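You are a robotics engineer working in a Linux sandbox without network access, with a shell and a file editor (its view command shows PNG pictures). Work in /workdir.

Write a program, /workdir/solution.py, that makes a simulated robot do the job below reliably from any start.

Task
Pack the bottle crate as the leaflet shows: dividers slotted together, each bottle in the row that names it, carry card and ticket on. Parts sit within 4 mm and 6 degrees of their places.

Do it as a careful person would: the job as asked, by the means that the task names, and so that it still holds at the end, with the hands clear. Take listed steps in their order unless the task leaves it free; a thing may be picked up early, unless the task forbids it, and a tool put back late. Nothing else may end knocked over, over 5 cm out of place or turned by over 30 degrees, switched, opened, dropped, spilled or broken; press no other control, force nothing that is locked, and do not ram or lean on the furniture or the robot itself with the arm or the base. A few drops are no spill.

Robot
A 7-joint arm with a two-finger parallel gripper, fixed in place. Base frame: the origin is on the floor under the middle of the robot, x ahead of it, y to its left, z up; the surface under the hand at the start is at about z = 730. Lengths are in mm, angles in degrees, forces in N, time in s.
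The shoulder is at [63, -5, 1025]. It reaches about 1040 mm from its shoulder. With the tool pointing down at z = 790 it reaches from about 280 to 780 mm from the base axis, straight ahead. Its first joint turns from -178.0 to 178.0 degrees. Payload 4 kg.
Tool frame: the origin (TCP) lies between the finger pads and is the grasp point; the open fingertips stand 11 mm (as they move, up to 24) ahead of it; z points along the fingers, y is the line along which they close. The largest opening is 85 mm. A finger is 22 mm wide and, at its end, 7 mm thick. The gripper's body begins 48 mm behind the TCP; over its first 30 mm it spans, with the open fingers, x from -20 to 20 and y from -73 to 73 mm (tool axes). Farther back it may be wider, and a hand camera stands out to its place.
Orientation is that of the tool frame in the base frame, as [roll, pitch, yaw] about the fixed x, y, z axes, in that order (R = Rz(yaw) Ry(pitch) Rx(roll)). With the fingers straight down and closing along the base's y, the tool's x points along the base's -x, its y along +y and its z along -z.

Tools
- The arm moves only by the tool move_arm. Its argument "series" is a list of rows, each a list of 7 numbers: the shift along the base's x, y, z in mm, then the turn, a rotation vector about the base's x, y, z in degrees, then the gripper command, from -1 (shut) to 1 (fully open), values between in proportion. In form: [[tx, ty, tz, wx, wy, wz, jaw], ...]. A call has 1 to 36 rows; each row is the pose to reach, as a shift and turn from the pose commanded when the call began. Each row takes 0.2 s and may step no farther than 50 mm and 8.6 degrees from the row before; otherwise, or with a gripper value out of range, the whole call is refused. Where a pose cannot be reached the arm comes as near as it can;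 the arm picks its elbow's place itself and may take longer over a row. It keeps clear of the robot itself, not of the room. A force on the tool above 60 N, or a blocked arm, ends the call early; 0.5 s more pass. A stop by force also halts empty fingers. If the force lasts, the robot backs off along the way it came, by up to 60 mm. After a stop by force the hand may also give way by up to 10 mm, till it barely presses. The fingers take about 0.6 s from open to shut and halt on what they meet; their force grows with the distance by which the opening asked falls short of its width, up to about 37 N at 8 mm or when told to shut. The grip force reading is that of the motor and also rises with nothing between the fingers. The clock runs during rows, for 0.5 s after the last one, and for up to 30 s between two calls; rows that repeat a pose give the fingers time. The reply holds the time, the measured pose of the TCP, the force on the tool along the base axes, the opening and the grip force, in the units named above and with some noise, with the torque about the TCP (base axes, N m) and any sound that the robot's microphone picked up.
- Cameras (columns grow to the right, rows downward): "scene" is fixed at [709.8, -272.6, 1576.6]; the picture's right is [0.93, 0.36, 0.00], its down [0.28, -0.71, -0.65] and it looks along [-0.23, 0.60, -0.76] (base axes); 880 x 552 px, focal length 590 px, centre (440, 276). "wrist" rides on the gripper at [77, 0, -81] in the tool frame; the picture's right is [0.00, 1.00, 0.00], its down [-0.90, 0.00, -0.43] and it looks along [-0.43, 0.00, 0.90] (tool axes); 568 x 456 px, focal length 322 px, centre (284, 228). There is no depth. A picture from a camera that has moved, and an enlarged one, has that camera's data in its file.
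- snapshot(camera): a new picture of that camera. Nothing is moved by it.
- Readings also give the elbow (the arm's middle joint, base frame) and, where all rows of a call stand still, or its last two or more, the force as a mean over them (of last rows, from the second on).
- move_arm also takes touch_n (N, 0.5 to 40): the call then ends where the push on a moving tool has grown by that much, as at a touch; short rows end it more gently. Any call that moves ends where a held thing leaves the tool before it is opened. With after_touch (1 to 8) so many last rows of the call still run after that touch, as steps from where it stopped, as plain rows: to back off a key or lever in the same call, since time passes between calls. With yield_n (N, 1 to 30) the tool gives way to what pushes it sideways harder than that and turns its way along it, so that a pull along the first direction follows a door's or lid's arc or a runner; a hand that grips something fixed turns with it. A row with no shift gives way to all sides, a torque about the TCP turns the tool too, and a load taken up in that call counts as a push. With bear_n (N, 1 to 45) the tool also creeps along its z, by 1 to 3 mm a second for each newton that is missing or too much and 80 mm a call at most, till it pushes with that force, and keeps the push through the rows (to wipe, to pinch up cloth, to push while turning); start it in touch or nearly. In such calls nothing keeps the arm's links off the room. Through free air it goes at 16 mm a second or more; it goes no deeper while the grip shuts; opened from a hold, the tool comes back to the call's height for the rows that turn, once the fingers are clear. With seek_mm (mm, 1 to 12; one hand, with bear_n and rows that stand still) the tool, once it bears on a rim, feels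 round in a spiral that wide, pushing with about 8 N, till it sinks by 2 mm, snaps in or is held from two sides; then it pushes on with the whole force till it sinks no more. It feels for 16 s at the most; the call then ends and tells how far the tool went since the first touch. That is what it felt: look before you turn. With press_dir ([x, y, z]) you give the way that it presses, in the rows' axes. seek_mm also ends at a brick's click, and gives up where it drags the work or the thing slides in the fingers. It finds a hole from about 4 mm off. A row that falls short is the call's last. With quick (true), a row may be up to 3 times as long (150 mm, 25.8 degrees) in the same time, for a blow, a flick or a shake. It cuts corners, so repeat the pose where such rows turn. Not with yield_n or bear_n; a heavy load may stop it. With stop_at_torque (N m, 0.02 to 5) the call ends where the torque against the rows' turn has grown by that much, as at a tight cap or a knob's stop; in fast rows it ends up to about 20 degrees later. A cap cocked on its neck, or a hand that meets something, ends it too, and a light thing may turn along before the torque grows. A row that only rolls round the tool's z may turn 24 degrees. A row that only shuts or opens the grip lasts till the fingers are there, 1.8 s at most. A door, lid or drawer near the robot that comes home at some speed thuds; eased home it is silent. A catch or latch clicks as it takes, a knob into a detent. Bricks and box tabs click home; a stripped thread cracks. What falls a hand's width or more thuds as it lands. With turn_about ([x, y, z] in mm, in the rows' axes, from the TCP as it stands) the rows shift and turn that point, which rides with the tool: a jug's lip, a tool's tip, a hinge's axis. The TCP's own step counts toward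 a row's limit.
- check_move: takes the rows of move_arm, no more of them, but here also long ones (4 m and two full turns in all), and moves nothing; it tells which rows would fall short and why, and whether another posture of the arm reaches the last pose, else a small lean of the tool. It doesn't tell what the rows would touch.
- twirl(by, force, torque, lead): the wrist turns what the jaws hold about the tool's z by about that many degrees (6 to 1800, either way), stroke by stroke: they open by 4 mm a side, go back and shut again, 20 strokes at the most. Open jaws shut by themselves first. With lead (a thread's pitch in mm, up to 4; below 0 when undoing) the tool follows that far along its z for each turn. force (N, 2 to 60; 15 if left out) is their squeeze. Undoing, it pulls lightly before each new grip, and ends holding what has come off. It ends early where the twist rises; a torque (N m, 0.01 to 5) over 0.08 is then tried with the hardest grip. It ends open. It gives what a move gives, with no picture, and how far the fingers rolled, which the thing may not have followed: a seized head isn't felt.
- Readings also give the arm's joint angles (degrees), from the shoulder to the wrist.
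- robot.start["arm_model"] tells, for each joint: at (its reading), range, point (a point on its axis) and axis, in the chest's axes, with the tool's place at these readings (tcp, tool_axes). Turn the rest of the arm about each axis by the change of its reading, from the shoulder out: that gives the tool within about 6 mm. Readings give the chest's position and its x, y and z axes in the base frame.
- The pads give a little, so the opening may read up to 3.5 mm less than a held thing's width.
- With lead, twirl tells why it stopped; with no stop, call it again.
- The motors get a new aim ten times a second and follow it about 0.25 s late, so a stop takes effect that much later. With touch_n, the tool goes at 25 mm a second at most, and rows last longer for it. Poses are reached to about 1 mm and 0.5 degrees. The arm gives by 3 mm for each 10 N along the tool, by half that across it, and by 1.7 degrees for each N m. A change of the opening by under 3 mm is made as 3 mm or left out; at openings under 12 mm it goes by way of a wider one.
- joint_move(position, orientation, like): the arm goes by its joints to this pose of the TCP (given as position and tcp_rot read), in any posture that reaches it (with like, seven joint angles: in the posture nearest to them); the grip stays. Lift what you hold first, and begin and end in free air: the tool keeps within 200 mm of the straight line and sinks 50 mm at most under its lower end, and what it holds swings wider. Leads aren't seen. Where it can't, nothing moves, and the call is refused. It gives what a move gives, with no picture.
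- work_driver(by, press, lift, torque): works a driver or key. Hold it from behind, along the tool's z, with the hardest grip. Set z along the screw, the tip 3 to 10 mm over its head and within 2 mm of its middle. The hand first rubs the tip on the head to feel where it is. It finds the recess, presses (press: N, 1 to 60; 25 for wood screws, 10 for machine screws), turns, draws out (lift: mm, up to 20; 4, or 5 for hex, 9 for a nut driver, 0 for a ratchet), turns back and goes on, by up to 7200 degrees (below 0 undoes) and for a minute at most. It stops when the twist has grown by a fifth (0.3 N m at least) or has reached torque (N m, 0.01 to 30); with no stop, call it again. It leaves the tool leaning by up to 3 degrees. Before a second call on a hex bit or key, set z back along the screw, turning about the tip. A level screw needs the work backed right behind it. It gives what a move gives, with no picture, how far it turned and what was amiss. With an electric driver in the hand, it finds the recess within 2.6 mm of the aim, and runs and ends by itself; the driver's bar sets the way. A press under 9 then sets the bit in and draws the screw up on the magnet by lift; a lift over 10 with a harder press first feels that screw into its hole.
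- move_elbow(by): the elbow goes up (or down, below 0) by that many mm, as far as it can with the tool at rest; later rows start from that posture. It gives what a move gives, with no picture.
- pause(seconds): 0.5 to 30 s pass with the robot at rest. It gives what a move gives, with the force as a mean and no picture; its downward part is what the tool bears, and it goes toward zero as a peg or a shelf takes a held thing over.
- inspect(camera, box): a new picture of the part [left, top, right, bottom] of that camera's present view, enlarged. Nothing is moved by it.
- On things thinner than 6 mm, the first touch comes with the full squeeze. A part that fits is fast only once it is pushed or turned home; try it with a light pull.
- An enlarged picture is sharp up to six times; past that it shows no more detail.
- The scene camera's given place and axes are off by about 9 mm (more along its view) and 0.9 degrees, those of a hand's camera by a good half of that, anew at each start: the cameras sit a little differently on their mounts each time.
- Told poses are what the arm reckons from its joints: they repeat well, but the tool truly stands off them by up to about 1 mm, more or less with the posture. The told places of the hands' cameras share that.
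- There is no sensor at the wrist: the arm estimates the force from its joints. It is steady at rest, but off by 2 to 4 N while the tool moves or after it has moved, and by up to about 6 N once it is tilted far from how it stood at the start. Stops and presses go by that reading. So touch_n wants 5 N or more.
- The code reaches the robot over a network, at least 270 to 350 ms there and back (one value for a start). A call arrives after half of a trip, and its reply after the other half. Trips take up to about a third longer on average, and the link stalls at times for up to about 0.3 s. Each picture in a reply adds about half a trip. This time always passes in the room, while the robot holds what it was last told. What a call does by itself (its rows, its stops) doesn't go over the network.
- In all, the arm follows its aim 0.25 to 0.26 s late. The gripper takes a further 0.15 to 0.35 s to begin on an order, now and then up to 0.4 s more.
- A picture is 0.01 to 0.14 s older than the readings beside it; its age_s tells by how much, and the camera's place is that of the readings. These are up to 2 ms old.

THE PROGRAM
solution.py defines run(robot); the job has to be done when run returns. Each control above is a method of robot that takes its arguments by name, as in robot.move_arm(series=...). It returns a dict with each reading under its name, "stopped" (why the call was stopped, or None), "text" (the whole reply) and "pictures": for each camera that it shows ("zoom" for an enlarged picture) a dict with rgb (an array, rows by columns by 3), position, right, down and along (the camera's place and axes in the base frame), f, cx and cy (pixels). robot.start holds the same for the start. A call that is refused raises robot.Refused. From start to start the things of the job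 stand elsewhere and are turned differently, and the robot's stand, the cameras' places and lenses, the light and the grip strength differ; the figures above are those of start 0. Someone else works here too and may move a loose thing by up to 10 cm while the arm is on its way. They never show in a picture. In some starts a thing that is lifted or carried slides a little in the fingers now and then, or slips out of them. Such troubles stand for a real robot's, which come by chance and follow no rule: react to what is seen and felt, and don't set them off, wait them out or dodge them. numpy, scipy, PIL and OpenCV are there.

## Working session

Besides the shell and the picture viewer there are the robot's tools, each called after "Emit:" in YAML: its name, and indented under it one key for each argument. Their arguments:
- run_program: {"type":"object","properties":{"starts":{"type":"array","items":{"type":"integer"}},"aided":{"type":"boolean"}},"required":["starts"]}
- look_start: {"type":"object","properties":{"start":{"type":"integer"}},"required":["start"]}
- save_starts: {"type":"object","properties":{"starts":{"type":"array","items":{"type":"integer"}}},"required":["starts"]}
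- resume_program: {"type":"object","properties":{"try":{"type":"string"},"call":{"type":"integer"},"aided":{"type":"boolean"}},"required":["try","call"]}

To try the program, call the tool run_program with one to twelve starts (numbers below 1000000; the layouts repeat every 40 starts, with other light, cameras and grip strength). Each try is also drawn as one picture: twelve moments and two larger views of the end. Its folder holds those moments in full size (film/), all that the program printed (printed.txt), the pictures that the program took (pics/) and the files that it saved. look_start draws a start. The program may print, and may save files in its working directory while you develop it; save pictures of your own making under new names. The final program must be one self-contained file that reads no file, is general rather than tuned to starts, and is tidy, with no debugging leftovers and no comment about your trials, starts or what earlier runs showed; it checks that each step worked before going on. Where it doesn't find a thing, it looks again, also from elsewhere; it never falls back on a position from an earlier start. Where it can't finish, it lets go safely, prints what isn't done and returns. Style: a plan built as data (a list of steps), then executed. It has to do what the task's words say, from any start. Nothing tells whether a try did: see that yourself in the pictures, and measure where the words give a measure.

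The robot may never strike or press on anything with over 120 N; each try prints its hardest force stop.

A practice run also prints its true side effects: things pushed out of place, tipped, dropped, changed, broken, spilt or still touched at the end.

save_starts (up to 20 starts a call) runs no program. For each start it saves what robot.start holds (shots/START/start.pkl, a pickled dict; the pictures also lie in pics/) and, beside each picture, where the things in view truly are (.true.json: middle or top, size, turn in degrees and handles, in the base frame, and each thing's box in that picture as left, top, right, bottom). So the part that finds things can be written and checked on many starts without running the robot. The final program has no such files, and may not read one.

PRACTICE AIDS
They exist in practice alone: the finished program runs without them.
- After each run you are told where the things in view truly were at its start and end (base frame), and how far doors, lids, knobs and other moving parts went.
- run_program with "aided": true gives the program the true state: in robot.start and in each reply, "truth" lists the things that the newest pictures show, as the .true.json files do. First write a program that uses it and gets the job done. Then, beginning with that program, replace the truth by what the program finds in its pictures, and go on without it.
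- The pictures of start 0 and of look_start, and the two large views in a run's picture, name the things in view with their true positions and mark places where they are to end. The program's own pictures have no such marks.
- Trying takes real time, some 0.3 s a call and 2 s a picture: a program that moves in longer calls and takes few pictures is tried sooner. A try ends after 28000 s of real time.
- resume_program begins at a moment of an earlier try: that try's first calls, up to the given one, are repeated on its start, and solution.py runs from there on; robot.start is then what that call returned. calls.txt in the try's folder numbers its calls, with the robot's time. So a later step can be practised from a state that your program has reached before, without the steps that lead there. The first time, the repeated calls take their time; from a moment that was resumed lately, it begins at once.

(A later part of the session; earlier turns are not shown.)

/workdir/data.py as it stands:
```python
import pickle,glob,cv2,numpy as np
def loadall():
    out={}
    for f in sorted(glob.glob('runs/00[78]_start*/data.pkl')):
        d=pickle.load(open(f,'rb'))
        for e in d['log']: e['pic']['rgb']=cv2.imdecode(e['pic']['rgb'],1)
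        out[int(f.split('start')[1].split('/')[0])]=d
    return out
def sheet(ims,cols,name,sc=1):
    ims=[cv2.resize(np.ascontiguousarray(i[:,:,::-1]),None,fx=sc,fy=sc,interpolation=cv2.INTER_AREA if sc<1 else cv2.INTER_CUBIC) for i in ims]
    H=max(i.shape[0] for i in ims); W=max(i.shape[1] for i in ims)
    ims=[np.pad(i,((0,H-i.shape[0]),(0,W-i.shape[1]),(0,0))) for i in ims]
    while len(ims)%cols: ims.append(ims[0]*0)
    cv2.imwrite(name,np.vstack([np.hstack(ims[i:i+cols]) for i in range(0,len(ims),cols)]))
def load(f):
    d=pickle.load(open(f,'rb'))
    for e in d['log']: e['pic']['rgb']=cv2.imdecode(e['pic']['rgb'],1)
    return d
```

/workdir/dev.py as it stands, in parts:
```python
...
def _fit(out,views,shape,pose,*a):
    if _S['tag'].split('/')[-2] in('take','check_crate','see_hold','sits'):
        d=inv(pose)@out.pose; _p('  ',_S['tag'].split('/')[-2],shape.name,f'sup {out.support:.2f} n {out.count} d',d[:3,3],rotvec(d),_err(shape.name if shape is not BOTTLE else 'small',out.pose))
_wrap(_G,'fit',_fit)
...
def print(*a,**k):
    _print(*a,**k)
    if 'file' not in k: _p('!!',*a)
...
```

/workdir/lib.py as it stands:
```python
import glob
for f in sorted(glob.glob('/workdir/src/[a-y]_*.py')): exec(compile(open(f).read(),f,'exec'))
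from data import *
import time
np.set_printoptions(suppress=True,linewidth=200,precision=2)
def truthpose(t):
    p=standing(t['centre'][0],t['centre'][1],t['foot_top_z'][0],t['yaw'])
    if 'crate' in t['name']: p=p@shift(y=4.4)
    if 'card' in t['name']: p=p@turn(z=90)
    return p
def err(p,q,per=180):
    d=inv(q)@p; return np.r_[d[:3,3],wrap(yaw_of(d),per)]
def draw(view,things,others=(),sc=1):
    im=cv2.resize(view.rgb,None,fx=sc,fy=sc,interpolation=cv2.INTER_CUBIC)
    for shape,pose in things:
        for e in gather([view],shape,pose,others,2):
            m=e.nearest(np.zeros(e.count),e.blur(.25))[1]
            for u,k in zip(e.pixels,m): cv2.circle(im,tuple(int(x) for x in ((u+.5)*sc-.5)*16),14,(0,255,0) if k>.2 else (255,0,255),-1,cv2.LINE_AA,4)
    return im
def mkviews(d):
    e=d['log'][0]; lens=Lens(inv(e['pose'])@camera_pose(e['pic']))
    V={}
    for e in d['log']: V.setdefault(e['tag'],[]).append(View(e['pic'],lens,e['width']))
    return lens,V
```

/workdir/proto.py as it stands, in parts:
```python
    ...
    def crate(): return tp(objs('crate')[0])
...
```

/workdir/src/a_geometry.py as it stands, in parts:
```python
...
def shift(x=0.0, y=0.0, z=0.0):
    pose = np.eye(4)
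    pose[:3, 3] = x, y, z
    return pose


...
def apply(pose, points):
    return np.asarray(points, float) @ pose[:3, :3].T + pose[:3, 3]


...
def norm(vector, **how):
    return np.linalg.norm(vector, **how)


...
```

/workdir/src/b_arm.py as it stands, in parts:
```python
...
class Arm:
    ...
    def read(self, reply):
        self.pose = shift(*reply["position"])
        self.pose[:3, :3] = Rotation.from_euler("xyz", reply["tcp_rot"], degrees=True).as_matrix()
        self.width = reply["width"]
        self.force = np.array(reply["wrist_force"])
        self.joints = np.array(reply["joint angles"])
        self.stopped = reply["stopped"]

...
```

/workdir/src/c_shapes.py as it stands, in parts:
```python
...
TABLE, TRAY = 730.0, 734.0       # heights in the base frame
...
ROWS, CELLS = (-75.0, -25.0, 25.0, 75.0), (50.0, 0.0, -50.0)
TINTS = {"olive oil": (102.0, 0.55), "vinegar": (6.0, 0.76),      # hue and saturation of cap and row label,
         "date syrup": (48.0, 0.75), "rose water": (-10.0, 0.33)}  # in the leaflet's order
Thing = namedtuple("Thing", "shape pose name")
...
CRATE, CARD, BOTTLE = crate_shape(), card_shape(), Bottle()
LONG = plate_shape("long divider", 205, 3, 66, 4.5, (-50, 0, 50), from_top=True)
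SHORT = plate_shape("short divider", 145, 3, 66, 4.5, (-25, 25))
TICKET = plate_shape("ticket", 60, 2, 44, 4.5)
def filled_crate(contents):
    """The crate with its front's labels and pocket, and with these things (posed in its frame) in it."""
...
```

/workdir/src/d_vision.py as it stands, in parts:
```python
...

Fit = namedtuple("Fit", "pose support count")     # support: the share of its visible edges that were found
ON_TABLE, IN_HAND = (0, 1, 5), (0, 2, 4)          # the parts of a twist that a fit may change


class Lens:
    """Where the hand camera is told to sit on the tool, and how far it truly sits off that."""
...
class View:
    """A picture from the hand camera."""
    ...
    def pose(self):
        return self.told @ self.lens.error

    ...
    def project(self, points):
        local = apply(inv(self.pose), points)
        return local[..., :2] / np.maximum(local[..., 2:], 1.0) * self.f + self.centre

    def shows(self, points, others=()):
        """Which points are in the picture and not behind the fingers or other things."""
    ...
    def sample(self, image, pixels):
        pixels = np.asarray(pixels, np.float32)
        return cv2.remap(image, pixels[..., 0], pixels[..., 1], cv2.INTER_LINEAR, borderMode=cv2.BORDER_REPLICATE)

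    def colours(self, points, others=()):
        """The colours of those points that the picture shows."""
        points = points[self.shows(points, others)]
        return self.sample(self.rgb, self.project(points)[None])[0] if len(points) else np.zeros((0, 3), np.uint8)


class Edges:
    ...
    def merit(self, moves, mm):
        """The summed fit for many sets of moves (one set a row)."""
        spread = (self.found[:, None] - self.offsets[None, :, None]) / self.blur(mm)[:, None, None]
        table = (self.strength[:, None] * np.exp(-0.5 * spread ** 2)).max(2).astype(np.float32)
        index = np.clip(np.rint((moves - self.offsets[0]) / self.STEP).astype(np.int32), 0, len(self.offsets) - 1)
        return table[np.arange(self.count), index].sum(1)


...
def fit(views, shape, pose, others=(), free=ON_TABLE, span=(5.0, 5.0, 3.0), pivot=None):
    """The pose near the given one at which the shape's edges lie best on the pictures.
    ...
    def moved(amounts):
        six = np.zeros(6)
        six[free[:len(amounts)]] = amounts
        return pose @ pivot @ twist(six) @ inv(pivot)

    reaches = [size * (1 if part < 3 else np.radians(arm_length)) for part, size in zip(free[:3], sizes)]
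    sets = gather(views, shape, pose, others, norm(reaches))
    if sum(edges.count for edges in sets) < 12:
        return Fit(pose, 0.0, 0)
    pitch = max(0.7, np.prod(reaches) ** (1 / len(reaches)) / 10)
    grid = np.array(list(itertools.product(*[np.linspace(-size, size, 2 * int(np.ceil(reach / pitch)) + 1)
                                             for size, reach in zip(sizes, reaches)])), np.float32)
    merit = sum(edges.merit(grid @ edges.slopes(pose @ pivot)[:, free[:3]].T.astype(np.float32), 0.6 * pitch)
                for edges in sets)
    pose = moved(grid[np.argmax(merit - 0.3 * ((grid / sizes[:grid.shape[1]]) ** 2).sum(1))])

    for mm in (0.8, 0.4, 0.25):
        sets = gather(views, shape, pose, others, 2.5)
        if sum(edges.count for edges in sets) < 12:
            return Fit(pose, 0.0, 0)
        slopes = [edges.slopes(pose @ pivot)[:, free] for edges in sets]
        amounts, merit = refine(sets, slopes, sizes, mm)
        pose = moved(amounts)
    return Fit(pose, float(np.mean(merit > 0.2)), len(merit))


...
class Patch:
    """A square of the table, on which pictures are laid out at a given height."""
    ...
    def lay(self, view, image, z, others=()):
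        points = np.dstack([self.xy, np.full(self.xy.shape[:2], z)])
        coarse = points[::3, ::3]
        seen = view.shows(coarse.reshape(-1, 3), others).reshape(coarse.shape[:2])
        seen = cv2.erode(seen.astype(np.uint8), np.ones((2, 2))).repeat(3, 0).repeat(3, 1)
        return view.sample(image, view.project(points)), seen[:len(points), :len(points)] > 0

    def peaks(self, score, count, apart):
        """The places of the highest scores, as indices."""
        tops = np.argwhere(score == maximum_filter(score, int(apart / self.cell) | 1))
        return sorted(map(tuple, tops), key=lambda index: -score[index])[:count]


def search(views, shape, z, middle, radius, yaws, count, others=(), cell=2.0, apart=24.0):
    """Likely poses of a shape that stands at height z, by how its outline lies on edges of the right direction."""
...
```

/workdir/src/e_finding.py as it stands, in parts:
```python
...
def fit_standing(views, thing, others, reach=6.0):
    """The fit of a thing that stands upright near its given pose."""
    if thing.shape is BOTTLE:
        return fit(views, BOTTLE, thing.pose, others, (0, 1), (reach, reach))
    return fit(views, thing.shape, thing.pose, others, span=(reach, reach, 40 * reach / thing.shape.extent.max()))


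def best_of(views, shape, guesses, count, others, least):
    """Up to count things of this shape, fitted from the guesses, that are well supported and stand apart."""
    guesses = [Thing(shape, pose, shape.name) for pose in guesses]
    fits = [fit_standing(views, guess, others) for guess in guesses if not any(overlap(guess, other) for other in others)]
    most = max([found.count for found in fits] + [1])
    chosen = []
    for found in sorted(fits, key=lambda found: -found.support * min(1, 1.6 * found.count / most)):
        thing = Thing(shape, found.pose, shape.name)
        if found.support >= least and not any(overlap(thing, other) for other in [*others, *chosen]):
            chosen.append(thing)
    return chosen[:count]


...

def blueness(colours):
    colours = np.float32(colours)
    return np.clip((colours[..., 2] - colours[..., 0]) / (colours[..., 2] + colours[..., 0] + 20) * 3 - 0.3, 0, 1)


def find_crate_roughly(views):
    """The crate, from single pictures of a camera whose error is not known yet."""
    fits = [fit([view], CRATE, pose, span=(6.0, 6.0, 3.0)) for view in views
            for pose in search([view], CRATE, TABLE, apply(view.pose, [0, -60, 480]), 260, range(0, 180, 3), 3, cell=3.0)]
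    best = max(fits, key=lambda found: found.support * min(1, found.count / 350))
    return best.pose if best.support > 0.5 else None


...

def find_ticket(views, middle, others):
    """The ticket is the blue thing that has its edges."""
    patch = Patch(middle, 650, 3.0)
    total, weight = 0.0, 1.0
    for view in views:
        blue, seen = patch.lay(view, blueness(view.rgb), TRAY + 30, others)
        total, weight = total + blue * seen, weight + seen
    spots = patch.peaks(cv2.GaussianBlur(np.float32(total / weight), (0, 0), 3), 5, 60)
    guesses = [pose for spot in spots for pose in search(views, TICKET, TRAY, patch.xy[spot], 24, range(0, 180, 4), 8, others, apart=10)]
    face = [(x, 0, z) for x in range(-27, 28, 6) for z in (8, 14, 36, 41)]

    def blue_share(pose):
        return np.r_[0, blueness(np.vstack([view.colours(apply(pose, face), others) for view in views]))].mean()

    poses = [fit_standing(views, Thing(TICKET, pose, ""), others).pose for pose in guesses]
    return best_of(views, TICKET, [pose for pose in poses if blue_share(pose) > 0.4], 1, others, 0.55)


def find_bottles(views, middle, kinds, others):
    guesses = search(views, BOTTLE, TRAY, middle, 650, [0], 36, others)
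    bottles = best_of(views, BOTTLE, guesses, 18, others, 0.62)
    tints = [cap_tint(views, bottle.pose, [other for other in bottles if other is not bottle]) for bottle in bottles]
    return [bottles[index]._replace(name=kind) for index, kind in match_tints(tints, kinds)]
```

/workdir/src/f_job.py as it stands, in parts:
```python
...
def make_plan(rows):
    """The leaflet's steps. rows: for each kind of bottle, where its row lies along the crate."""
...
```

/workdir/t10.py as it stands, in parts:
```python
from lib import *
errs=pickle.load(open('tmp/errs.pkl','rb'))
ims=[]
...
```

```bash
cd /workdir && head -48 runs/012_start0/log.txt | cut -c1-230; echo ...; grep -n "carry card" runs/012_start0/log.txt | cut -c1-200; tail -3 runs/012_start0/log.txt; echo; head -36 runs/012_start7/log.txt | cut -c1-230
```

```text
[26 49s] calib 1 [-2.8 -6.3 -7.1] [0.07, 0.67, 0.03] truth[-0.1  0.2  0. ] yaw 0.4 tilt 0
[26 49s] calib 2 [-2.9 -6.5 -7.1] [0.03, 0.68, 0.04] truth[-0.1  0.2  0. ] yaw 0.5 tilt 0
[29 58s] tints oliv:89/0.62 vine:9/0.79 date:44/0.80 rose:2/0.42
[29 58s] tints oliv:96/0.60 vine:7/0.81 rose:-1/0.45 rose:-1/0.44 rose:-1/0.43 vine:6/0.79 oliv:96/0.61 oliv:96/0.62 date:41/0.88 date:41/0.89 date:41/0.87 vine:7/0.81
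[35 95s] stock crate(459,395) olive(704,308) vineg(534,138) rose (648,251) rose (591,194) rose (595,78) vineg(651,134) olive(708,191) olive(655,17) date (711,74) date (764,247) date (768,130) vineg(824,187) carry(311,658) long (23
[35 95s] long divider lean 0 strain 0 joints [ 49.  44. -48.  63.  22.  81.  70.]
[39 115s]    take long divider sup 0.82 n 198 d [0.6 0.3 0. ] [ 0.   0.  -0.2] truth[-0.2 -0.2  0. ] yaw 0.2 tilt 0
[41 118s]    take long divider sup 0.77 n 117 d [-0.   0.4  0. ] [0.  0.  0.2] truth[-0.1 -0.6  0. ] yaw -0.1 tilt 0
[42 121s]    feel short -0.3 [-0.4 -0.6  0. ] 20.4
[48 130s]    check_crate crate sup 0.91 n 412 d [-0.2 -0.1  0. ] [0. 0. 0.] truth[ 0.3 -0.   0. ] yaw 0.5 tilt 0
[50 139s]    feel short 2.4 [-0.6 -0.7  3.8] 2.7
[53 144s]    check_crate crate sup 0.92 n 386 d [ 0.  -0.1  0. ] [ 0.  0. -0.] truth[0.3 0.1 0. ] yaw 0.5 tilt 0
[53 144s]    sits long divider sup 0.66 n 88 d [-2.7 -0.2  0. ] [0.  0.  0.1] truth[2.9 0.5 0. ] yaw 0.4 tilt 0
[53 144s] long divider lean 0 strain 0 joints [ 29.  48. -32.  67.  24.  71.  63.]
[57 150s]    take long divider sup 0.98 n 198 d [0.3 0.2 0. ] [ 0.   0.  -0.1] truth[-0.  -0.2  0. ] yaw 0.1 tilt 0
[59 152s]    take long divider sup 0.84 n 117 d [-0.   0.5  0. ] [0.  0.  0.1] truth[-0.  -0.7  0. ] yaw -0.1 tilt 0
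[60 155s]    feel short -0.1 [-0.1 -0.5  0.5] 20.1
[66 164s]    check_crate crate sup 0.91 n 436 d [0.1 0.  0. ] [0. 0. 0.] truth[0.2 0.  0. ] yaw 0.4 tilt 0
[68 173s]    feel short 2.4 [-0.1 -1.7  5.1] 2.7
[71 178s]    check_crate crate sup 0.90 n 415 d [-0.1 -0.   0. ] [0. 0. 0.] truth[0.3 0.1 0. ] yaw 0.4 tilt 0
[71 178s]    sits long divider sup 0.62 n 88 d [-2.4 -0.6  0. ] [ 0.   0.  -0.1] truth[2.8 1.  0. ] yaw 0.5 tilt 0
[71 178s] short divider lean 0 strain 0 joints [ 27.  42. -32.  79.  23.  65.  60.]
[75 184s]    take short divider sup 0.99 n 188 d [0.  0.4 0. ] [ 0.   0.  -0.1] truth[-0.1  0.1  0. ] yaw 0.1 tilt 0
[77 186s]    take short divider sup 0.93 n 96 d [0.4 0.4 0. ] [0. 0. 0.] truth[-0.4 -0.2  0. ] yaw 0.0 tilt 0
[78 190s]    feel short 0.1 [ 0.1 -0.7  0. ] 20.1
[84 201s]    check_crate crate sup 0.86 n 494 d [0.3 0.1 0. ] [ 0.  0. -0.] truth[-0.  -0.1  0. ] yaw 0.5 tilt 0
[86 210s]    feel short 1.9 [-0.8 -0.7  4.2] 2.7
[89 214s]    check_crate crate sup 0.85 n 449 d [-0.   0.2  0. ] [0. 0. 0.] truth[-0.  -0.3  0. ] yaw 0.5 tilt 0
[89 214s]    sits short divider sup 0.88 n 82 d [ 1.1 -0.1  0. ] [ 0.   0.  -0.2] truth[ 0.1 -0.1  0. ] yaw -0.3 tilt 0
[89 214s] short divider lean 0 strain 0 joints [ 40.  42.  -9.  74.   6.  65. -17.]
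[93 221s]    take short divider sup 0.99 n 188 d [0.1 0.1 0. ] [ 0.   0.  -0.1] truth[-0.2  0.3  0. ] yaw 0.1 tilt 0
[95 223s]    take short divider sup 0.88 n 97 d [0.1 0.5 0. ] [0.  0.  0.3] truth[-0.2 -0.2  0. ] yaw -0.2 tilt 0
[96 226s]    feel short -0.1 [-0.6 -0.3  0.1] 20.1
[102 238s]    check_crate crate sup 0.87 n 522 d [-0.1 -0.1  0. ] [0. 0. 0.] truth[ 0.1 -0.2  0. ] yaw 0.4 tilt 0
[104 246s]    feel short 1.9 [-0.8 -1.6  5.1] 2.7
[107 250s]    check_crate crate sup 0.84 n 467 d [ 0.2 -0.   0. ] [ 0.   0.  -0.1] truth[-0.1 -0.2  0. ] yaw 0.5 tilt 0
[107 250s]    sits short divider sup 0.90 n 82 d [ 1.7 -0.4  0. ] [0. 0. 0.] truth[-1.2 -0.6  0. ] yaw 0.5 tilt 0
[107 250s] short divider lean 0 strain 0 joints [ 45.  43.  -9.  70.   7.  67. -21.]
[111 257s]    take short divider sup 0.95 n 188 d [0.3 0.1 0. ] [ 0.   0.  -0.2] truth[-0.4  0.4  0. ] yaw 0.1 tilt 0
[113 260s]    take short divider sup 0.97 n 96 d [-0.2  0.3  0. ] [ 0.   0.  -0.1] truth[-0.2  0.1  0. ] yaw 0.2 tilt 0
[114 263s]    feel short -0.1 [ 0.3  0.4 -0.1] 20.1
[120 274s]    check_crate crate sup 0.86 n 554 d [-0.   0.2  0. ] [ 0.  0. -0.] truth[-0.  -0.3  0. ] yaw 0.5 tilt 0
[122 283s]    feel short 2.0 [ 0.1 -0.1  3.7] 2.7
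[125 286s]    check_crate crate sup 0.79 n 485 d [0.3 0.1 0. ] [0. 0. 0.] truth[-0.4 -0.4  0. ] yaw 0.5 tilt 0
[125 286s]    sits short divider sup 0.80 n 82 d [1.  0.4 0. ] [0.  0.  0.3] truth[-0.6  0.4  0. ] yaw 0.2 tilt 0
[125 286s] olive oil lean 0 strain 0 joints [ 34.  41. -10.  76.   7.  64. -12.]
[127 291s]    take bottle sup 0.97 n 91 d [-0.1  0.1  0. ] [0. 0. 0.] truth[-0.6  0.6  0. ] yaw 14.0 tilt 0
[129 293s]    take bottle sup 0.97 n 90 d [-0.1  0.1  0. ] [0. 0. 0.] truth[-0.6  0.5  0. ] yaw 14.0 tilt 0
...
167:[317 701s] carry card lean 10 strain 0 joints [ 29.  35. -14.  88.   9.  59.  78.]
168:[319 706s]    take carry card sup 0.99 n 244 d [0.  0.2 0. ] [ 0.   0.  -0.1] truth[-0.7 -0.4  0. ] yaw -0.0 tilt 0
169:[321 708s]    take carry card sup 0.97 n 207 d [ 0.1 -0.2  0. ] [ 0.  0. -0.] truth[-0.8 -0.2  0. ] yaw -0.0 tilt 0
171:[324 714s]    see_hold carry card sup 0.98 n 158 d [ 0.1  0.5 -0. ] [-0.   0.1  0. ] truth[-0.3 -0.1  0.2] yaw -0.2 tilt 0
172:[328 722s]    see_hold carry card sup 0.97 n 158 d [-0.1  0.   0.3] [-0.   0.1  0. ] truth[-0.3  0.5 -1.2] yaw 0.1 tilt 0
176:[333 731s]    sits carry card sup 0.96 n 130 d [0.5 0.1 0. ] [ 0.   0.  -0.2] truth[-0.7  0.3  0. ] yaw -0.4 tilt 0
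[394 842s] !! ticket: it was not found
[394 842s] !! Giving up: it was not found. Not done: ticket.
[394 842s] end cpu 77 lowest elbow 1232.0

[26 53s] calib 1 [-0.1  0.1  6.1] [0.16, 0.72, -0.29] truth[0.9 0.7 0. ] yaw 0.1 tilt 0
[26 53s] calib 2 [ 0.2 -0.3  6. ] [0.09, 0.65, -0.25] truth[0.9 0.7 0. ] yaw 0.2 tilt 0
[29 63s] tints oliv:100/0.54 vine:8/0.69 date:52/0.58 rose:-10/0.32
[29 63s] tints oliv:105/0.55 rose:-11/0.37 vine:6/0.67 rose:-13/0.37 oliv:106/0.58 date:46/0.86 vine:5/0.78 rose:-11/0.40 date:46/0.84 date:47/0.85 oliv:104/0.53 vine:6/0.79
[35 99s] stock crate(434,175) olive(565,-81) rose (405,-81) vineg(325,-81) rose (485,-81) olive(485,-166) date (485,-251) vineg(405,-166) rose (325,-166) date (405,-251) date (565,-166) olive(325,-251) vineg(565,-251) carry(525,46
[35 99s] long divider lean 0 strain 0 joints [ 35.  45. -39.  59.  17.  81.  74.]
[39 121s]    take long divider sup 0.95 n 213 d [0.5 0.3 0. ] [0. 0. 0.] truth[0.3 0.8 0. ] yaw 0.4 tilt 0
[41 123s]    take long divider sup 0.97 n 107 d [-0.3 -0.1  0. ] [ 0.   0.  -0.1] truth[0.6 0.8 0. ] yaw 0.4 tilt 0
[42 126s]    feel short -0.1 [ 0.4 -1.1  1.8] 20.0
[48 136s]    check_crate crate sup 0.91 n 390 d [-0.1  0.2  0. ] [0. 0. 0.] truth[-0.7 -0.9  0. ] yaw 0.2 tilt 0
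[50 144s]    stop: stopped in row 16: the force on the tool changed by as much as was ask [-1.1 -1.   1.8] 2.7
[50 144s]    feel short 2.3 [-1.1 -1.   1.8] 2.7
[53 148s]    check_crate crate sup 0.92 n 357 d [ 0.  -0.4  0. ] [ 0.  0. -0.] truth[-0.8 -0.4  0. ] yaw 0.2 tilt 0
[53 148s]    sits long divider sup 0.95 n 104 d [-5.4  0.9  0. ] [0.  0.  0.2] truth[ 4.6 -0.8  0. ] yaw 0.1 tilt 0
[53 148s] !! long divider: it is not seen in its place
[68 175s] tints rose:-11/0.39 rose:-12/0.37 vine:5/0.77 vine:5/0.69 oliv:105/0.54 date:46/0.84 rose:-14/0.37 oliv:105/0.55 date:46/0.86 oliv:105/0.58 date:47/0.85 vine:5/0.79
[75 203s] stock crate(434,175) rose (325,-166) rose (405,-81) vineg(405,-167) vineg(325,-81) olive(325,-251) date (405,-252) rose (485,-81) olive(565,-81) date (485,-251) olive(485,-166) date (565,-166) vineg(565,-251) carry(525,4
[75 203s] long divider lean 0 strain 0 joints [ 27.  55. -70.  58.  41.  89.  61.]
[79 218s]    take long divider sup 0.69 n 213 d [-0.2  0.   0. ] [ 0.  0. -0.] 
[81 220s]    take long divider sup 0.76 n 99 d [6.5 0.1 0. ] [0.  0.  0.1] 
[82 223s]    feel short -0.1 [-0.2 -0.3  1.2] 20.0
[88 233s]    check_crate crate sup 0.96 n 380 d [ 0. -0.  0.] [ 0.   0.  -0.1] truth[-0.8 -0.7  0. ] yaw 0.2 tilt 0
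[90 239s]    stop: stopped in row 9: the force on the tool changed by as much as was aske [ 0.  -0.9  1.2] 2.7
[90 239s]    feel short 68.2 [ 0.  -0.9  1.2] 2.7
[93 242s]    check_crate crate sup 0.96 n 379 d [-0.1 -0.1  0. ] [0. 0. 0.] truth[-0.7 -0.5  0. ] yaw 0.2 tilt 0
[95 249s]    stop: stopped in row 9: the force on the tool changed by as much as was aske [-0.3 -0.7  1.3] 2.7
[95 249s]    feel short 68.4 [-0.3 -0.7  1.3] 2.7
[98 252s]    check_crate crate sup 0.96 n 386 d [0.1 0.2 0. ] [ 0.  0. -0.] truth[-0.8 -0.7  0. ] yaw 0.2 tilt 0
[100 258s]    stop: stopped in row 9: the force on the tool changed by as much as was aske [-1.  -1.3  1. ] 2.7
[100 258s]    feel short 69.5 [-1.  -1.3  1. ] 2.7
[103 261s]    check_crate crate sup 0.97 n 380 d [-2.2  0.2  0. ] [0.  0.  0.3] truth[-0.6  0.   0. ] yaw -0.1 tilt 0
[105 267s]    stop: stopped in row 9: the force on the tool changed by as much as was aske [-0.3 -0.6  1. ] 2.7
[105 267s]    feel short 69.2 [-0.3 -0.6  1. ] 2.7
[108 270s]    check_crate crate sup 0.93 n 391 d [-0.  -0.2  0. ] [0.  0.  0.1] truth[-0.6  0.3  0. ] yaw -0.2 tilt 0
[110 276s]    stop: stopped in row 9: the force on the tool changed by as much as was aske [ 0.  -0.5  1.8] 2.7
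[110 276s]    feel short 69.1 [ 0.  -0.5  1.8] 2.7
```

```bash
cd /workdir && cat >> lib.py <<'E'
def run_views(name):
    d=load(f'runs/{name}/data.pkl'); lens=Lens(d['mount']); lens.error=d['error']
    for e in d['log']: e['view']=View(e['pic'],lens,e['width'])
    return d
def things_of(T):
    SH={'long':LONG,'short':SHORT,'card':CARD,'ticket':TICKET,'small':BOTTLE,'crate':CRATE}
    return [Thing([SH[k] for k in SH if k in t['name']][0],truthpose(t),t['name']) for t in T]
E
cat > t11.py <<'E'
from lib import *
for r in ('012_start0','012_start7'):
    d=run_views(r); views=[e['view'] for e in d['log'] if e['call']<=35 and 'labels' not in e['tag']]
    T=things_of(d['truth']); tk=[t for t in T if t.shape is TICKET][0]; others=[t for t in T if t is not tk]
    patch = Patch(d['crate'][:3,3], 650, 3.0)
    total, weight = 0.0, 1.0
    for view in views:
        blue, seen = patch.lay(view, blueness(view.rgb), TRAY + 30, others)
        total, weight = total + blue * seen, weight + seen
    sc=cv2.GaussianBlur(np.float32(total / weight), (0, 0), 3)
    spots = patch.peaks(sc, 5, 60)
    print([(round(float(sc[s]),2),int(norm(patch.xy[s]-tk.pose[:2,3]))) for s in spots])
    g=search(views, TICKET, TRAY, patch.xy[spots[0]], 24, range(0, 180, 4), 8, others, apart=10)
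    print([err(p,tk.pose).round() for p in g])
    f=fit_standing(views,tk,others); print(f.support,f.count,err(f.pose,tk.pose))
    face = [(x, 0, z) for x in range(-27, 28, 6) for z in (8, 14, 36, 41)]
    for v in views:
        c=v.colours(apply(tk.pose,face),others)
        if len(c): print(len(c),np.median(c,0),blueness(c).mean())
E
python t11.py
```

```text
[(0.03, 19), (0.03, 358), (0.01, 415), (0.0, 386), (0.0, 816)]
[array([1., 2., 0., 1.]), array([ 20., -31.,   0.,   5.]), array([22., 34.,  0., 89.]), array([37., 20.,  0., -7.]), array([52.,  5.,  0., 85.])]
0.7046332046332047 518 [-0.16  0.64  0.    0.38]
40 [100.5 116.5 145.5] 0.17578769
40 [ 83.  88. 101.] 0.0407842
40 [61. 59. 67.] 0.037458677
40 [39.5 43.  53.5] 0.1555562
40 [38.5 40.5 49.5] 0.11149768
40 [37.5 41.  53.5] 0.15839145
37 [33. 39. 52.] 0.18391728
40 [73.5 73.5 83.5] 0.09192957
40 [57. 58. 69.] 0.06952803
40 [ 74.5  84.5 109.5] 0.15563564
[(0.1, 12), (0.05, 401), (0.01, 418), (0.01, 458), (0.0, 995)]
[array([-0.,  1.,  0., -2.]), array([ -6., -25.,   0.,   2.]), array([-28., -25.,   0.,   6.]), array([-36., -25.,   0.,   2.]), array([-30.,  23.,   0.,  82.])]
0.7388392857142857 448 [ 1.11  0.4   0.   -0.61]
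15 [24. 30. 43.] 0.29244658
40 [68.  73.5 91.5] 0.18436699
40 [131.  169.5 215.5] 0.31686845
39 [148. 183. 229.] 0.3238225
1 [24. 32. 51.] 0.55263156
40 [50.5 57.5 70. ] 0.23183326
40 [40. 48. 67.] 0.28112116
40 [ 78.  94. 129.] 0.25698343
40 [ 95.5 114.  150. ] 0.2039477
40 [ 96.5 117.  160. ] 0.41760308
```

```bash
cd /workdir && python - <<'E'
s=open('src/e_finding.py').read()
old=s[s.index("def blueness("):s.index("def find_crate_roughly")]
new='''def blueness(view):
    """A picture of how much bluer each pixel is than what is around it, from 0 to 1."""
    blue = view.tones[..., 2] - view.tones[..., 0]
    around = cv2.medianBlur(np.uint8(np.clip(blue * 100 + 128, 0, 255)), 61) / 100 - 1.28
    return np.float32(np.clip((blue - np.maximum(around, -0.12)) * 4 - 0.1, 0, 1))


'''
s=s.replace(old,new)
old=s[s.index("def find_ticket("):s.index("def find_bottles")]
new='''def find_ticket(views, middle, others):
    """The ticket is the blue thing that has its edges."""
    patch, blues = Patch(middle, 650, 3.0), [blueness(view) for view in views]
    total, weight = 0.0, 1.0
    for view, image in zip(views, blues):
        blue, seen = patch.lay(view, image, TRAY + 30, others)
        total, weight = total + blue * seen, weight + seen
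    spots = patch.peaks(cv2.GaussianBlur(np.float32(total / weight), (0, 0), 3), 8, 60)
    guesses = [pose for spot in spots
               for pose in search(views, TICKET, TRAY, patch.xy[spot], 24, range(0, 180, 4), 6, others, apart=10)]

    def blue_share(pose):
        face = apply(pose, [(x, 0, z) for x in range(-27, 28, 6) for z in (10, 16, 34, 40)])
        return np.concatenate([[0]] + [view.sample(image, view.project(face)[None])[0][view.shows(face, others)]
                                       for view, image in zip(views, blues)]).mean()

    poses = [fit_standing(views, Thing(TICKET, pose, ""), others).pose for pose in guesses]
    shares = [blue_share(pose) for pose in poses]
    least = max(0.2, 0.75 * max(shares))
    return best_of(views, TICKET, [pose for pose, share in zip(poses, shares) if share > least], 1, others, 0.5)


'''
s=s.replace(old,new)
open('src/e_finding.py','w').write(s)
E
cat > t11.py <<'E'
from lib import *
import inspect
src=open('src/e_finding.py').read(); exec(src[src.index('def find_ticket'):src.index('def find_bottles')].replace("    least = max(","    print('   ',np.sort(shares)[::-1][:8],end=' ')\n    least = max("))
D=loadall(); errs=pickle.load(open('tmp/errs.pkl','rb'))
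for s,d in D.items():
    lens,V=mkviews(d); lens.error=errs[s]
    T=things_of(d['truth']); tk=[t for t in T if t.shape is TICKET][0]; crate=[t for t in T if t.shape is CRATE]
    for views,others in ((V['survey'],crate),(V['survey']+V['short']+V['long'],[t for t in T if t is not tk])):
        t0=time.time(); f=find_ticket(views,crate[0].pose[:3,3],others)
        print(s,round(time.time()-t0,1),[(err(t.pose,tk.pose),round(fit_standing(views,t,others).support,2)) for t in f])
E
python t11.py
```

```text
    [0.84 0.33 0.32 0.31 0.31 0.3  0.29 0.28] 10 1.4 [(array([-0.55, -0.12,  0.  , -0.01]), 0.72)]
    [0.84 0.33 0.31 0.31 0.29 0.29 0.27 0.27] 10 2.7 [(array([-0.58, -0.36,  0.  , -0.73]), 0.74)]
    [0.89 0.88 0.55 0.47 0.37 0.36 0.24 0.24] 15 1.6 [(array([-1.6 ,  1.  ,  0.  ,  1.16]), 0.73)]
    [0.91 0.6  0.29 0.28 0.25 0.24 0.24 0.23] 15 3.1 [(array([-1.3 ,  0.63,  0.  ,  0.46]), 0.77)]
    [0.84 0.18 0.15 0.15 0.14 0.14 0.14 0.12] 0 1.4 [(array([0.35, 0.55, 0.  , 0.58]), 0.72)]
    [0.85 0.15 0.15 0.14 0.14 0.14 0.13 0.13] 0 2.6 [(array([-0.  ,  0.56,  0.  ,  0.13]), 0.73)]
    [0.89 0.21 0.18 0.17 0.13 0.12 0.12 0.11] 13 1.3 [(array([-0.14,  0.19,  0.  , -1.08]), 0.74)]
    [0.91 0.23 0.21 0.18 0.14 0.13 0.11 0.11] 13 2.9 [(array([-0.15, -0.08,  0.  , -0.44]), 0.74)]
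    [0.89 0.8  0.24 0.24 0.23 0.21 0.21 0.21] 2 1.3 [(array([-0.31,  0.33,  0.  , -1.71]), 0.75)]
    [0.91 0.26 0.23 0.23 0.22 0.22 0.22 0.19] 2 2.8 [(array([-0.43,  0.17,  0.  , -0.1 ]), 0.77)]
    [0.86 0.36 0.24 0.21 0.21 0.21 0.21 0.21] 7 1.5 [(array([1.56, 0.28, 0.  , 0.04]), 0.81)]
    [0.86 0.21 0.21 0.21 0.21 0.2  0.2  0.19] 7 3.0 [(array([ 1.44,  0.13,  0.  , -0.98]), 0.79)]
    [0.88 0.24 0.22 0.19 0.19 0.19 0.16 0.15] 8 1.2 [(array([0.79, 0.07, 0.  , 2.12]), 0.86)]
    [0.88 0.17 0.16 0.15 0.14 0.12 0.12 0.11] 8 2.7 [(array([ 0.58, -0.07,  0.  ,  0.42]), 0.82)]
    [0.95 0.27 0.26 0.25 0.22 0.21 0.21 0.21] 9 1.3 [(array([ 0.44, -0.45,  0.  , -0.31]), 0.83)]
    [0.94 0.94 0.25 0.24 0.24 0.23 0.23 0.2 ] 9 3.0 [(array([ 0.21, -0.44,  0.  , -0.31]), 0.83)]
```

```bash
cd /workdir && python - <<'E'
s=open('src/e_finding.py').read()
s=s.replace("least = max(0.2, 0.75 * max(shares))","least = max(0.5, 0.75 * max(shares))")
s=s.replace('''        if found.support >= least and not any(''','''        if found.support >= least and found.ends >= 0.6 * least and not any(''')
open('src/e_finding.py','w').write(s)
s=open('src/d_vision.py').read()
s=s.replace('''Fit = namedtuple("Fit", "pose support count")     # support: the share of its visible edges that were found
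ON_TABLE, IN_HAND = (0, 1, 5), (0, 2, 4)          # the parts of a twist that a fit may change
''','''# Of count visible edge points, the share support was found, and the share ends at the thing's weaker end.
Fit = namedtuple("Fit", "pose support ends count")
ON_TABLE, IN_HAND = (0, 1, 5), (0, 2, 4)      # the parts of a twist that a fit may change
''')
s=s.replace("return Fit(pose, 0.0, 0)","return Fit(pose, 0.0, 0.0, 0)")
s=s.replace('''    return Fit(pose, float(np.mean(merit > 0.2)), len(merit))
''','''    along = np.concatenate([edges.local[:, 0] for edges in sets]) / shape.extent[0]
    ends = [np.mean(merit[end] > 0.2) for end in (along < -0.55, along > 0.55) if end.sum() > 15]
    return Fit(pose, float(np.mean(merit > 0.2)), min(ends, default=1.0), len(merit))
''')
open('src/d_vision.py','w').write(s)
E
sed -i 's/sup {out.support:.2f} n/sup {out.support:.2f} e {out.ends:.2f} n/' dev.py
cat > t12.py <<'E'
from lib import *
plan=make_plan(dict(zip(TINTS,ROWS)))
for r in ('012_start0','012_start7'):
    d=run_views(r); L=d['log']
    # takes of plates: side view + hover view
    takes=[e for e in L if e['tag'].endswith('/take')]
    T=things_of(d['truth'])
    for k in range(0,min(len(takes),20),4):
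        vs=[takes[k]['view'],takes[k+1]['view']]; T=things_of(takes[k+1]['truth']); tip=apply(vs[1].tool,[0,0,24])
        t=min(T,key=lambda t:norm(t.pose[:2,3]-tip[:2])); oth=[o for o in T if o is not t]
        out=[]
        for sh,dx in ((t.shape,0),(t.shape,50),(t.shape,-50),(LONG if t.shape is SHORT else SHORT,30),(LONG if t.shape is SHORT else SHORT,-30),(LONG if t.shape is SHORT else SHORT,0)):
            f=fit_standing(vs,Thing(sh,t.pose@shift(x=dx),''),oth,8.); out.append(f'{f.support:.2f}/{f.ends:.2f}')
        print(r,t.name,out)
    if r=='012_start0':
        crate=d['crate']
        S=[e for e in L if e['tag']=='start']
        for k,e in enumerate(S[:18]):
            out=[]
            for j in (k,k+1,k+2,k+3):
                if j>=len(plan): continue
                st=plan[j]; oth=[Thing(filled_crate(plan[:k+(j>k)]),crate,'')]
                f=fit([e['view']],st.shape,crate@st.place,oth,*(((0,1),(3,3)) if st.shape is BOTTLE else ((1,5),(2,2))))
                out.append(f'{st.name[:5]} {f.support:.2f}/{f.count}')
            print(k,out)
E
python t12.py
```

```text
012_start0 long divider ['0.82/0.83', '0.60/0.44', '0.63/0.84', '0.62/0.49', '0.62/0.57', '0.51/0.27']
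012_start0 long divider ['0.98/1.00', '0.65/0.14', '0.82/0.87', '0.74/0.61', '0.81/0.58', '0.61/0.29']
012_start0 short divider ['0.99/0.99', '0.58/0.34', '0.65/0.00', '0.75/0.09', '0.68/0.00', '0.71/0.40']
012_start0 short divider ['0.99/0.99', '0.70/0.52', '0.66/0.05', '0.86/0.71', '0.73/0.00', '0.73/0.57']
012_start0 short divider ['0.96/0.97', '0.57/0.00', '0.62/0.14', '0.69/0.00', '0.68/0.00', '0.62/0.40']
0 ['long  0.70/86', 'long  0.20/71', 'short 0.21/94', 'short 0.18/94']
1 ['long  0.62/86', 'short 0.25/91', 'short 0.18/90', 'short 0.38/74']
2 ['short 0.83/82', 'short 0.18/85', 'short 0.21/75', 'olive 0.27/85']
3 ['short 0.93/82', 'short 0.25/85', 'olive 0.35/68', 'olive 0.39/62']
4 ['short 0.74/82', 'olive 0.48/46', 'olive 0.22/49', 'olive 0.35/54']
5 ['olive 0.92/53', 'olive 0.34/50', 'olive 0.15/48', 'vineg 0.39/59']
6 ['olive 0.80/59', 'olive 0.23/48', 'vineg 0.46/13', 'vineg 0.40/50']
7 ['olive 0.82/68', 'vineg 0.00/0', 'vineg 0.75/12', 'vineg 0.44/61']
8 ['vineg 0.87/75', 'vineg 0.23/53', 'vineg 0.14/50', 'date  0.44/62']
9 ['vineg 0.83/75', 'vineg 0.23/57', 'date  0.00/0', 'date  0.46/63']
10 ['vineg 0.89/54', 'date  0.00/0', 'date  0.00/0', 'date  0.39/79']
11 ['date  0.86/79', 'date  0.21/53', 'date  0.18/55', 'rose  0.36/64']
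12 ['date  0.72/80', 'date  0.36/50', 'rose  0.00/0', 'rose  0.31/68']
13 ['date  0.87/55', 'rose  0.58/12', 'rose  0.58/12', 'rose  0.36/75']
14 ['rose  0.85/75', 'rose  0.34/50', 'rose  0.26/50', 'carry 0.39/132']
15 ['rose  0.78/73', 'rose  0.21/52', 'carry 0.32/130', 'ticke 0.00/0']
16 ['rose  0.86/72', 'carry 0.39/111', 'ticke 0.55/33']
17 ['carry 0.75/134', 'ticke 0.00/0']
012_start7 long divider ['0.95/0.98', '0.71/0.11', '0.83/0.86', '0.76/0.73', '0.68/0.59', '0.58/0.28']
012_start7 short divider ['0.97/0.98', '0.56/0.31', '0.68/0.46', '0.69/0.06', '0.85/0.98', '0.70/0.45']
012_start7 short divider ['0.99/1.00', '0.72/0.51', '0.79/0.64', '0.86/0.75', '0.89/1.00', '0.82/0.84']
012_start7 long divider ['1.00/1.00', '0.74/0.23', '0.87/0.89', '0.77/0.76', '0.81/0.68', '0.58/0.26']
012_start7 short divider ['0.97/0.96', '0.69/0.49', '0.73/0.48', '0.85/0.80', '0.87/0.98', '0.81/0.73']
```

```bash
cd /workdir && ls && wc -l src/*.py && cat mk.sh && cat src/a_geometry.py src/b_arm.py
```

```text
__pycache__
base.py
cal0.py
chk.py
collect.py
crate0.py
data.py
dev.py
final.py
geo.py
grip0.py
lib.py
mk.sh
mont.py
ortho0.py
pics
prof.py
proto.py
proto2.py
reach0.py
runs
sh.py
shots
show.py
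solution.py
src
start0
t1.py
t10.py
t11.py
t12.py
t2.py
t3.py
t4.py
t5.py
t6.py
t7.py
t8.py
t9.py
tmp
   87 src/a_geometry.py
  121 src/b_arm.py
  160 src/c_shapes.py
  273 src/d_vision.py
  121 src/e_finding.py
  360 src/f_job.py
 1122 total
cd /workdir; cat src/[a-y]_*.py > final.py; if [ "$1" = final ]; then cp final.py solution.py; else cat final.py dev.py > solution.py; fi; python -m py_compile solution.py && wc -l solution.py
"""Pack a bottle crate: dividers, bottles, carry card and ticket, in the leaflet's order.

Lengths are in mm, angles in degrees, forces in N. Poses are 4 x 4 matrices in the base frame.
"""
import itertools
from collections import Counter, namedtuple

import cv2
import numpy as np
from scipy.ndimage import map_coordinates, maximum_filter
from scipy.optimize import least_squares, linear_sum_assignment
from scipy.spatial.transform import Rotation


class Trouble(Exception):
    """A step did not go as planned."""


# ---------------------------------------------------------------- poses

def shift(x=0.0, y=0.0, z=0.0):
    pose = np.eye(4)
    pose[:3, 3] = x, y, z
    return pose


def turn(x=0.0, y=0.0, z=0.0):
    """The pose that turns by a rotation vector."""
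    pose = np.eye(4)
    pose[:3, :3] = Rotation.from_rotvec([x, y, z], degrees=True).as_matrix()
    return pose


def twist(six):
    return shift(*six[:3]) @ turn(*six[3:6])


def rotvec(pose):
    return Rotation.from_matrix(pose[:3, :3]).as_rotvec(degrees=True)


def apply(pose, points):
    return np.asarray(points, float) @ pose[:3, :3].T + pose[:3, 3]


def inv(pose):
    return np.linalg.inv(pose)


def norm(vector, **how):
    return np.linalg.norm(vector, **how)


def wrap(angle, period=360.0):
    return (angle + period / 2) % period - period / 2


def heading(vector):
    return np.degrees(np.arctan2(vector[1], vector[0]))


def yaw_of(pose):
    return heading(pose[:3, 0])


def tilt_of(pose):
    return np.degrees(np.arccos(np.clip(pose[2, 2], -1, 1)))


def standing(x, y, z, yaw=0.0):
    return shift(x, y, z) @ turn(z=yaw)


def hand(place, yaw, lean=0.0):
    """A tool pose with the fingers down, its x at the yaw, the fingers leaning toward that x."""
    return shift(*place) @ turn(z=yaw) @ turn(x=180) @ turn(y=lean)


def at_height(pose, z):
    return shift(z=z - pose[2, 3]) @ pose


def gap(a, b):
    """The level distance between two poses."""
    return norm(a[:2, 3] - b[:2, 3])


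# ---------------------------------------------------------------- the arm

class Arm:
    """Moves the tool between poses and keeps the newest readings."""

    WRIST = 309.5                # from the TCP back to the wrist's centre
    REACH = (262.0, 708.0)       # comfortable distances of the wrist from the shoulder
    ROLL_LIMIT = 150.0           # of the last joint, as reckoned for an upright elbow

    def __init__(self, robot):
        self.robot = robot
        start = robot.start
        self.shoulder = np.add(start["chest position"], start["arm_model"]["point"][1])
        self.shoulder[:2] = np.add(start["chest position"], start["arm_model"]["point"][0])[:2]
        self.read(start)
        self.aim = self.pose.copy()
        self.jaw = 1.0 if self.width > 80 else self.jaw_for(self.width)

    def read(self, reply):
        self.pose = shift(*reply["position"])
        self.pose[:3, :3] = Rotation.from_euler("xyz", reply["tcp_rot"], degrees=True).as_matrix()
        self.width = reply["width"]
        self.force = np.array(reply["wrist_force"])
        self.joints = np.array(reply["joint angles"])
        self.stopped = reply["stopped"]

    @staticmethod
    def jaw_for(width):
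        return float(np.clip(width / 42.5 - 1, -1, 1))

    def polar(self, pose):
        offset = pose[:2, 3] - self.shoulder[:2]
        return norm(offset), heading(offset)

    def around(self, radius, azimuth, z):
        angle = np.radians(azimuth)
        return np.array([self.shoulder[0] + radius * np.cos(angle), self.shoulder[1] + radius * np.sin(angle), z])

    def roll(self, pose):
        """About what the last joint reads at this pose."""
        wrist = pose @ shift(z=-self.WRIST)
        return wrap(heading(pose[:3, 1]) + 90 - self.polar(wrist)[1])

    def strain(self, *poses):
        """How far the worst of these tool poses lies outside the arm's comfortable range; 0 inside it."""
        worst = 0.0
        for pose in poses:
            stretch = norm(apply(pose, [0, 0, -self.WRIST]) - self.shoulder)
            worst = max(worst, self.REACH[0] - stretch, stretch - self.REACH[1],
                        abs(self.roll(pose)) - self.ROLL_LIMIT)
        return worst

    def follow(self, poses, touch=None):
        """Run through the poses, one row each. Returns whether it got to the end without a stop."""
        options = {} if touch is None else {"touch_n": float(touch)}
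        poses = poses + [poses[-1]]
        for first in range(0, len(poses), 24):
            chunk = poses[first:first + 24]
            back = inv(self.aim)
            rows = [[*map(float, pose[:3, 3] - self.aim[:3, 3]), *map(float, rotvec(pose @ back)), self.jaw]
                    for pose in chunk]
            self.read(self.robot.move_arm(series=rows, **options))
            self.aim = chunk[-1]
            miss = inv(self.aim) @ self.pose
            if self.stopped or norm(miss[:3, 3]) > 6 or norm(rotvec(miss)) > 3:
                self.aim = self.pose.copy()
                return False
        return True

    def settle(self):
        """In free air: trust the readings a little on where the arm is aiming, so that no drift builds up."""
        miss = inv(self.aim) @ self.pose
        self.aim = self.aim @ twist(0.4 * np.r_[miss[:3, 3], rotvec(miss)])

    def straight(self, goal, step):
        move, spin = goal[:3, 3] - self.aim[:3, 3], rotvec(goal @ inv(self.aim))
        count = max(1, int(np.ceil(max(norm(move) / step, norm(spin) / 6))))
        return [shift(*(self.aim[:3, 3] + move * k)) @ turn(*(spin * k)) @ shift(*-self.aim[:3, 3]) @ self.aim
                for k in np.arange(1, count + 1) / count]

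    def line(self, goal, step=25.0):
        """Go straight to a pose."""
        if not self.follow(self.straight(goal, step)):
            raise Trouble(self.stopped or "the arm fell short of a pose")

    def feel(self, goal, touch, step=10.0):
        """Go straight toward a pose until the push has grown by so much. Returns how far short it ends."""
        start, way = self.aim, goal[:3, 3] - self.aim[:3, 3]
        whole = self.follow(self.straight(goal, step), touch)
        short = (goal[:3, 3] - self.pose[:3, 3]) @ way / norm(way)
        if not whole and norm(rotvec(inv(start) @ self.pose)) < 3:
            self.aim = shift(*(-short * way / norm(way))) @ goal
        return short

    def swing(self, goal, step=40.0):
        """Go to a pose, keeping clear of the shoulder and rolling the way that the last joint allows."""
        start = self.aim
        (r0, a0), (r1, a1) = self.polar(start), self.polar(goal)
        wrists = [self.polar(pose @ shift(z=-self.WRIST))[1] for pose in (start, goal)]
        roll = self.joints[6] + wrap(self.roll(start) - self.joints[6])
        spin = self.roll(goal) - roll + wrap(wrists[1] - wrists[0])
        rest = rotvec(turn(z=-spin) @ goal @ inv(start))
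        length = norm([r1 - r0, np.radians(a1 - a0) * max(r0, r1), goal[2, 3] - start[2, 3]])
        count = max(1, int(np.ceil(max(length / step, (abs(spin) + norm(rest)) / 7))))
        poses = []
        for k in np.arange(1, count + 1) / count:
            chord = self.polar(start + (goal - start) * k)[0]
            pose = turn(z=spin * k) @ turn(*(rest * k)) @ start
            pose[:3, 3] = self.around(max(chord, min(r0 + (r1 - r0) * k, 450)), a0 + (a1 - a0) * k,
                                      start[2, 3] + (goal[2, 3] - start[2, 3]) * k)
            poses.append(pose)
        if not self.follow(poses):
            raise Trouble(self.stopped or "the arm fell short of a pose")
        self.settle()

    def grip(self, width):
        """Set the opening and wait for the fingers."""
        self.jaw = self.jaw_for(width)
        self.follow([self.aim] * 3)
```

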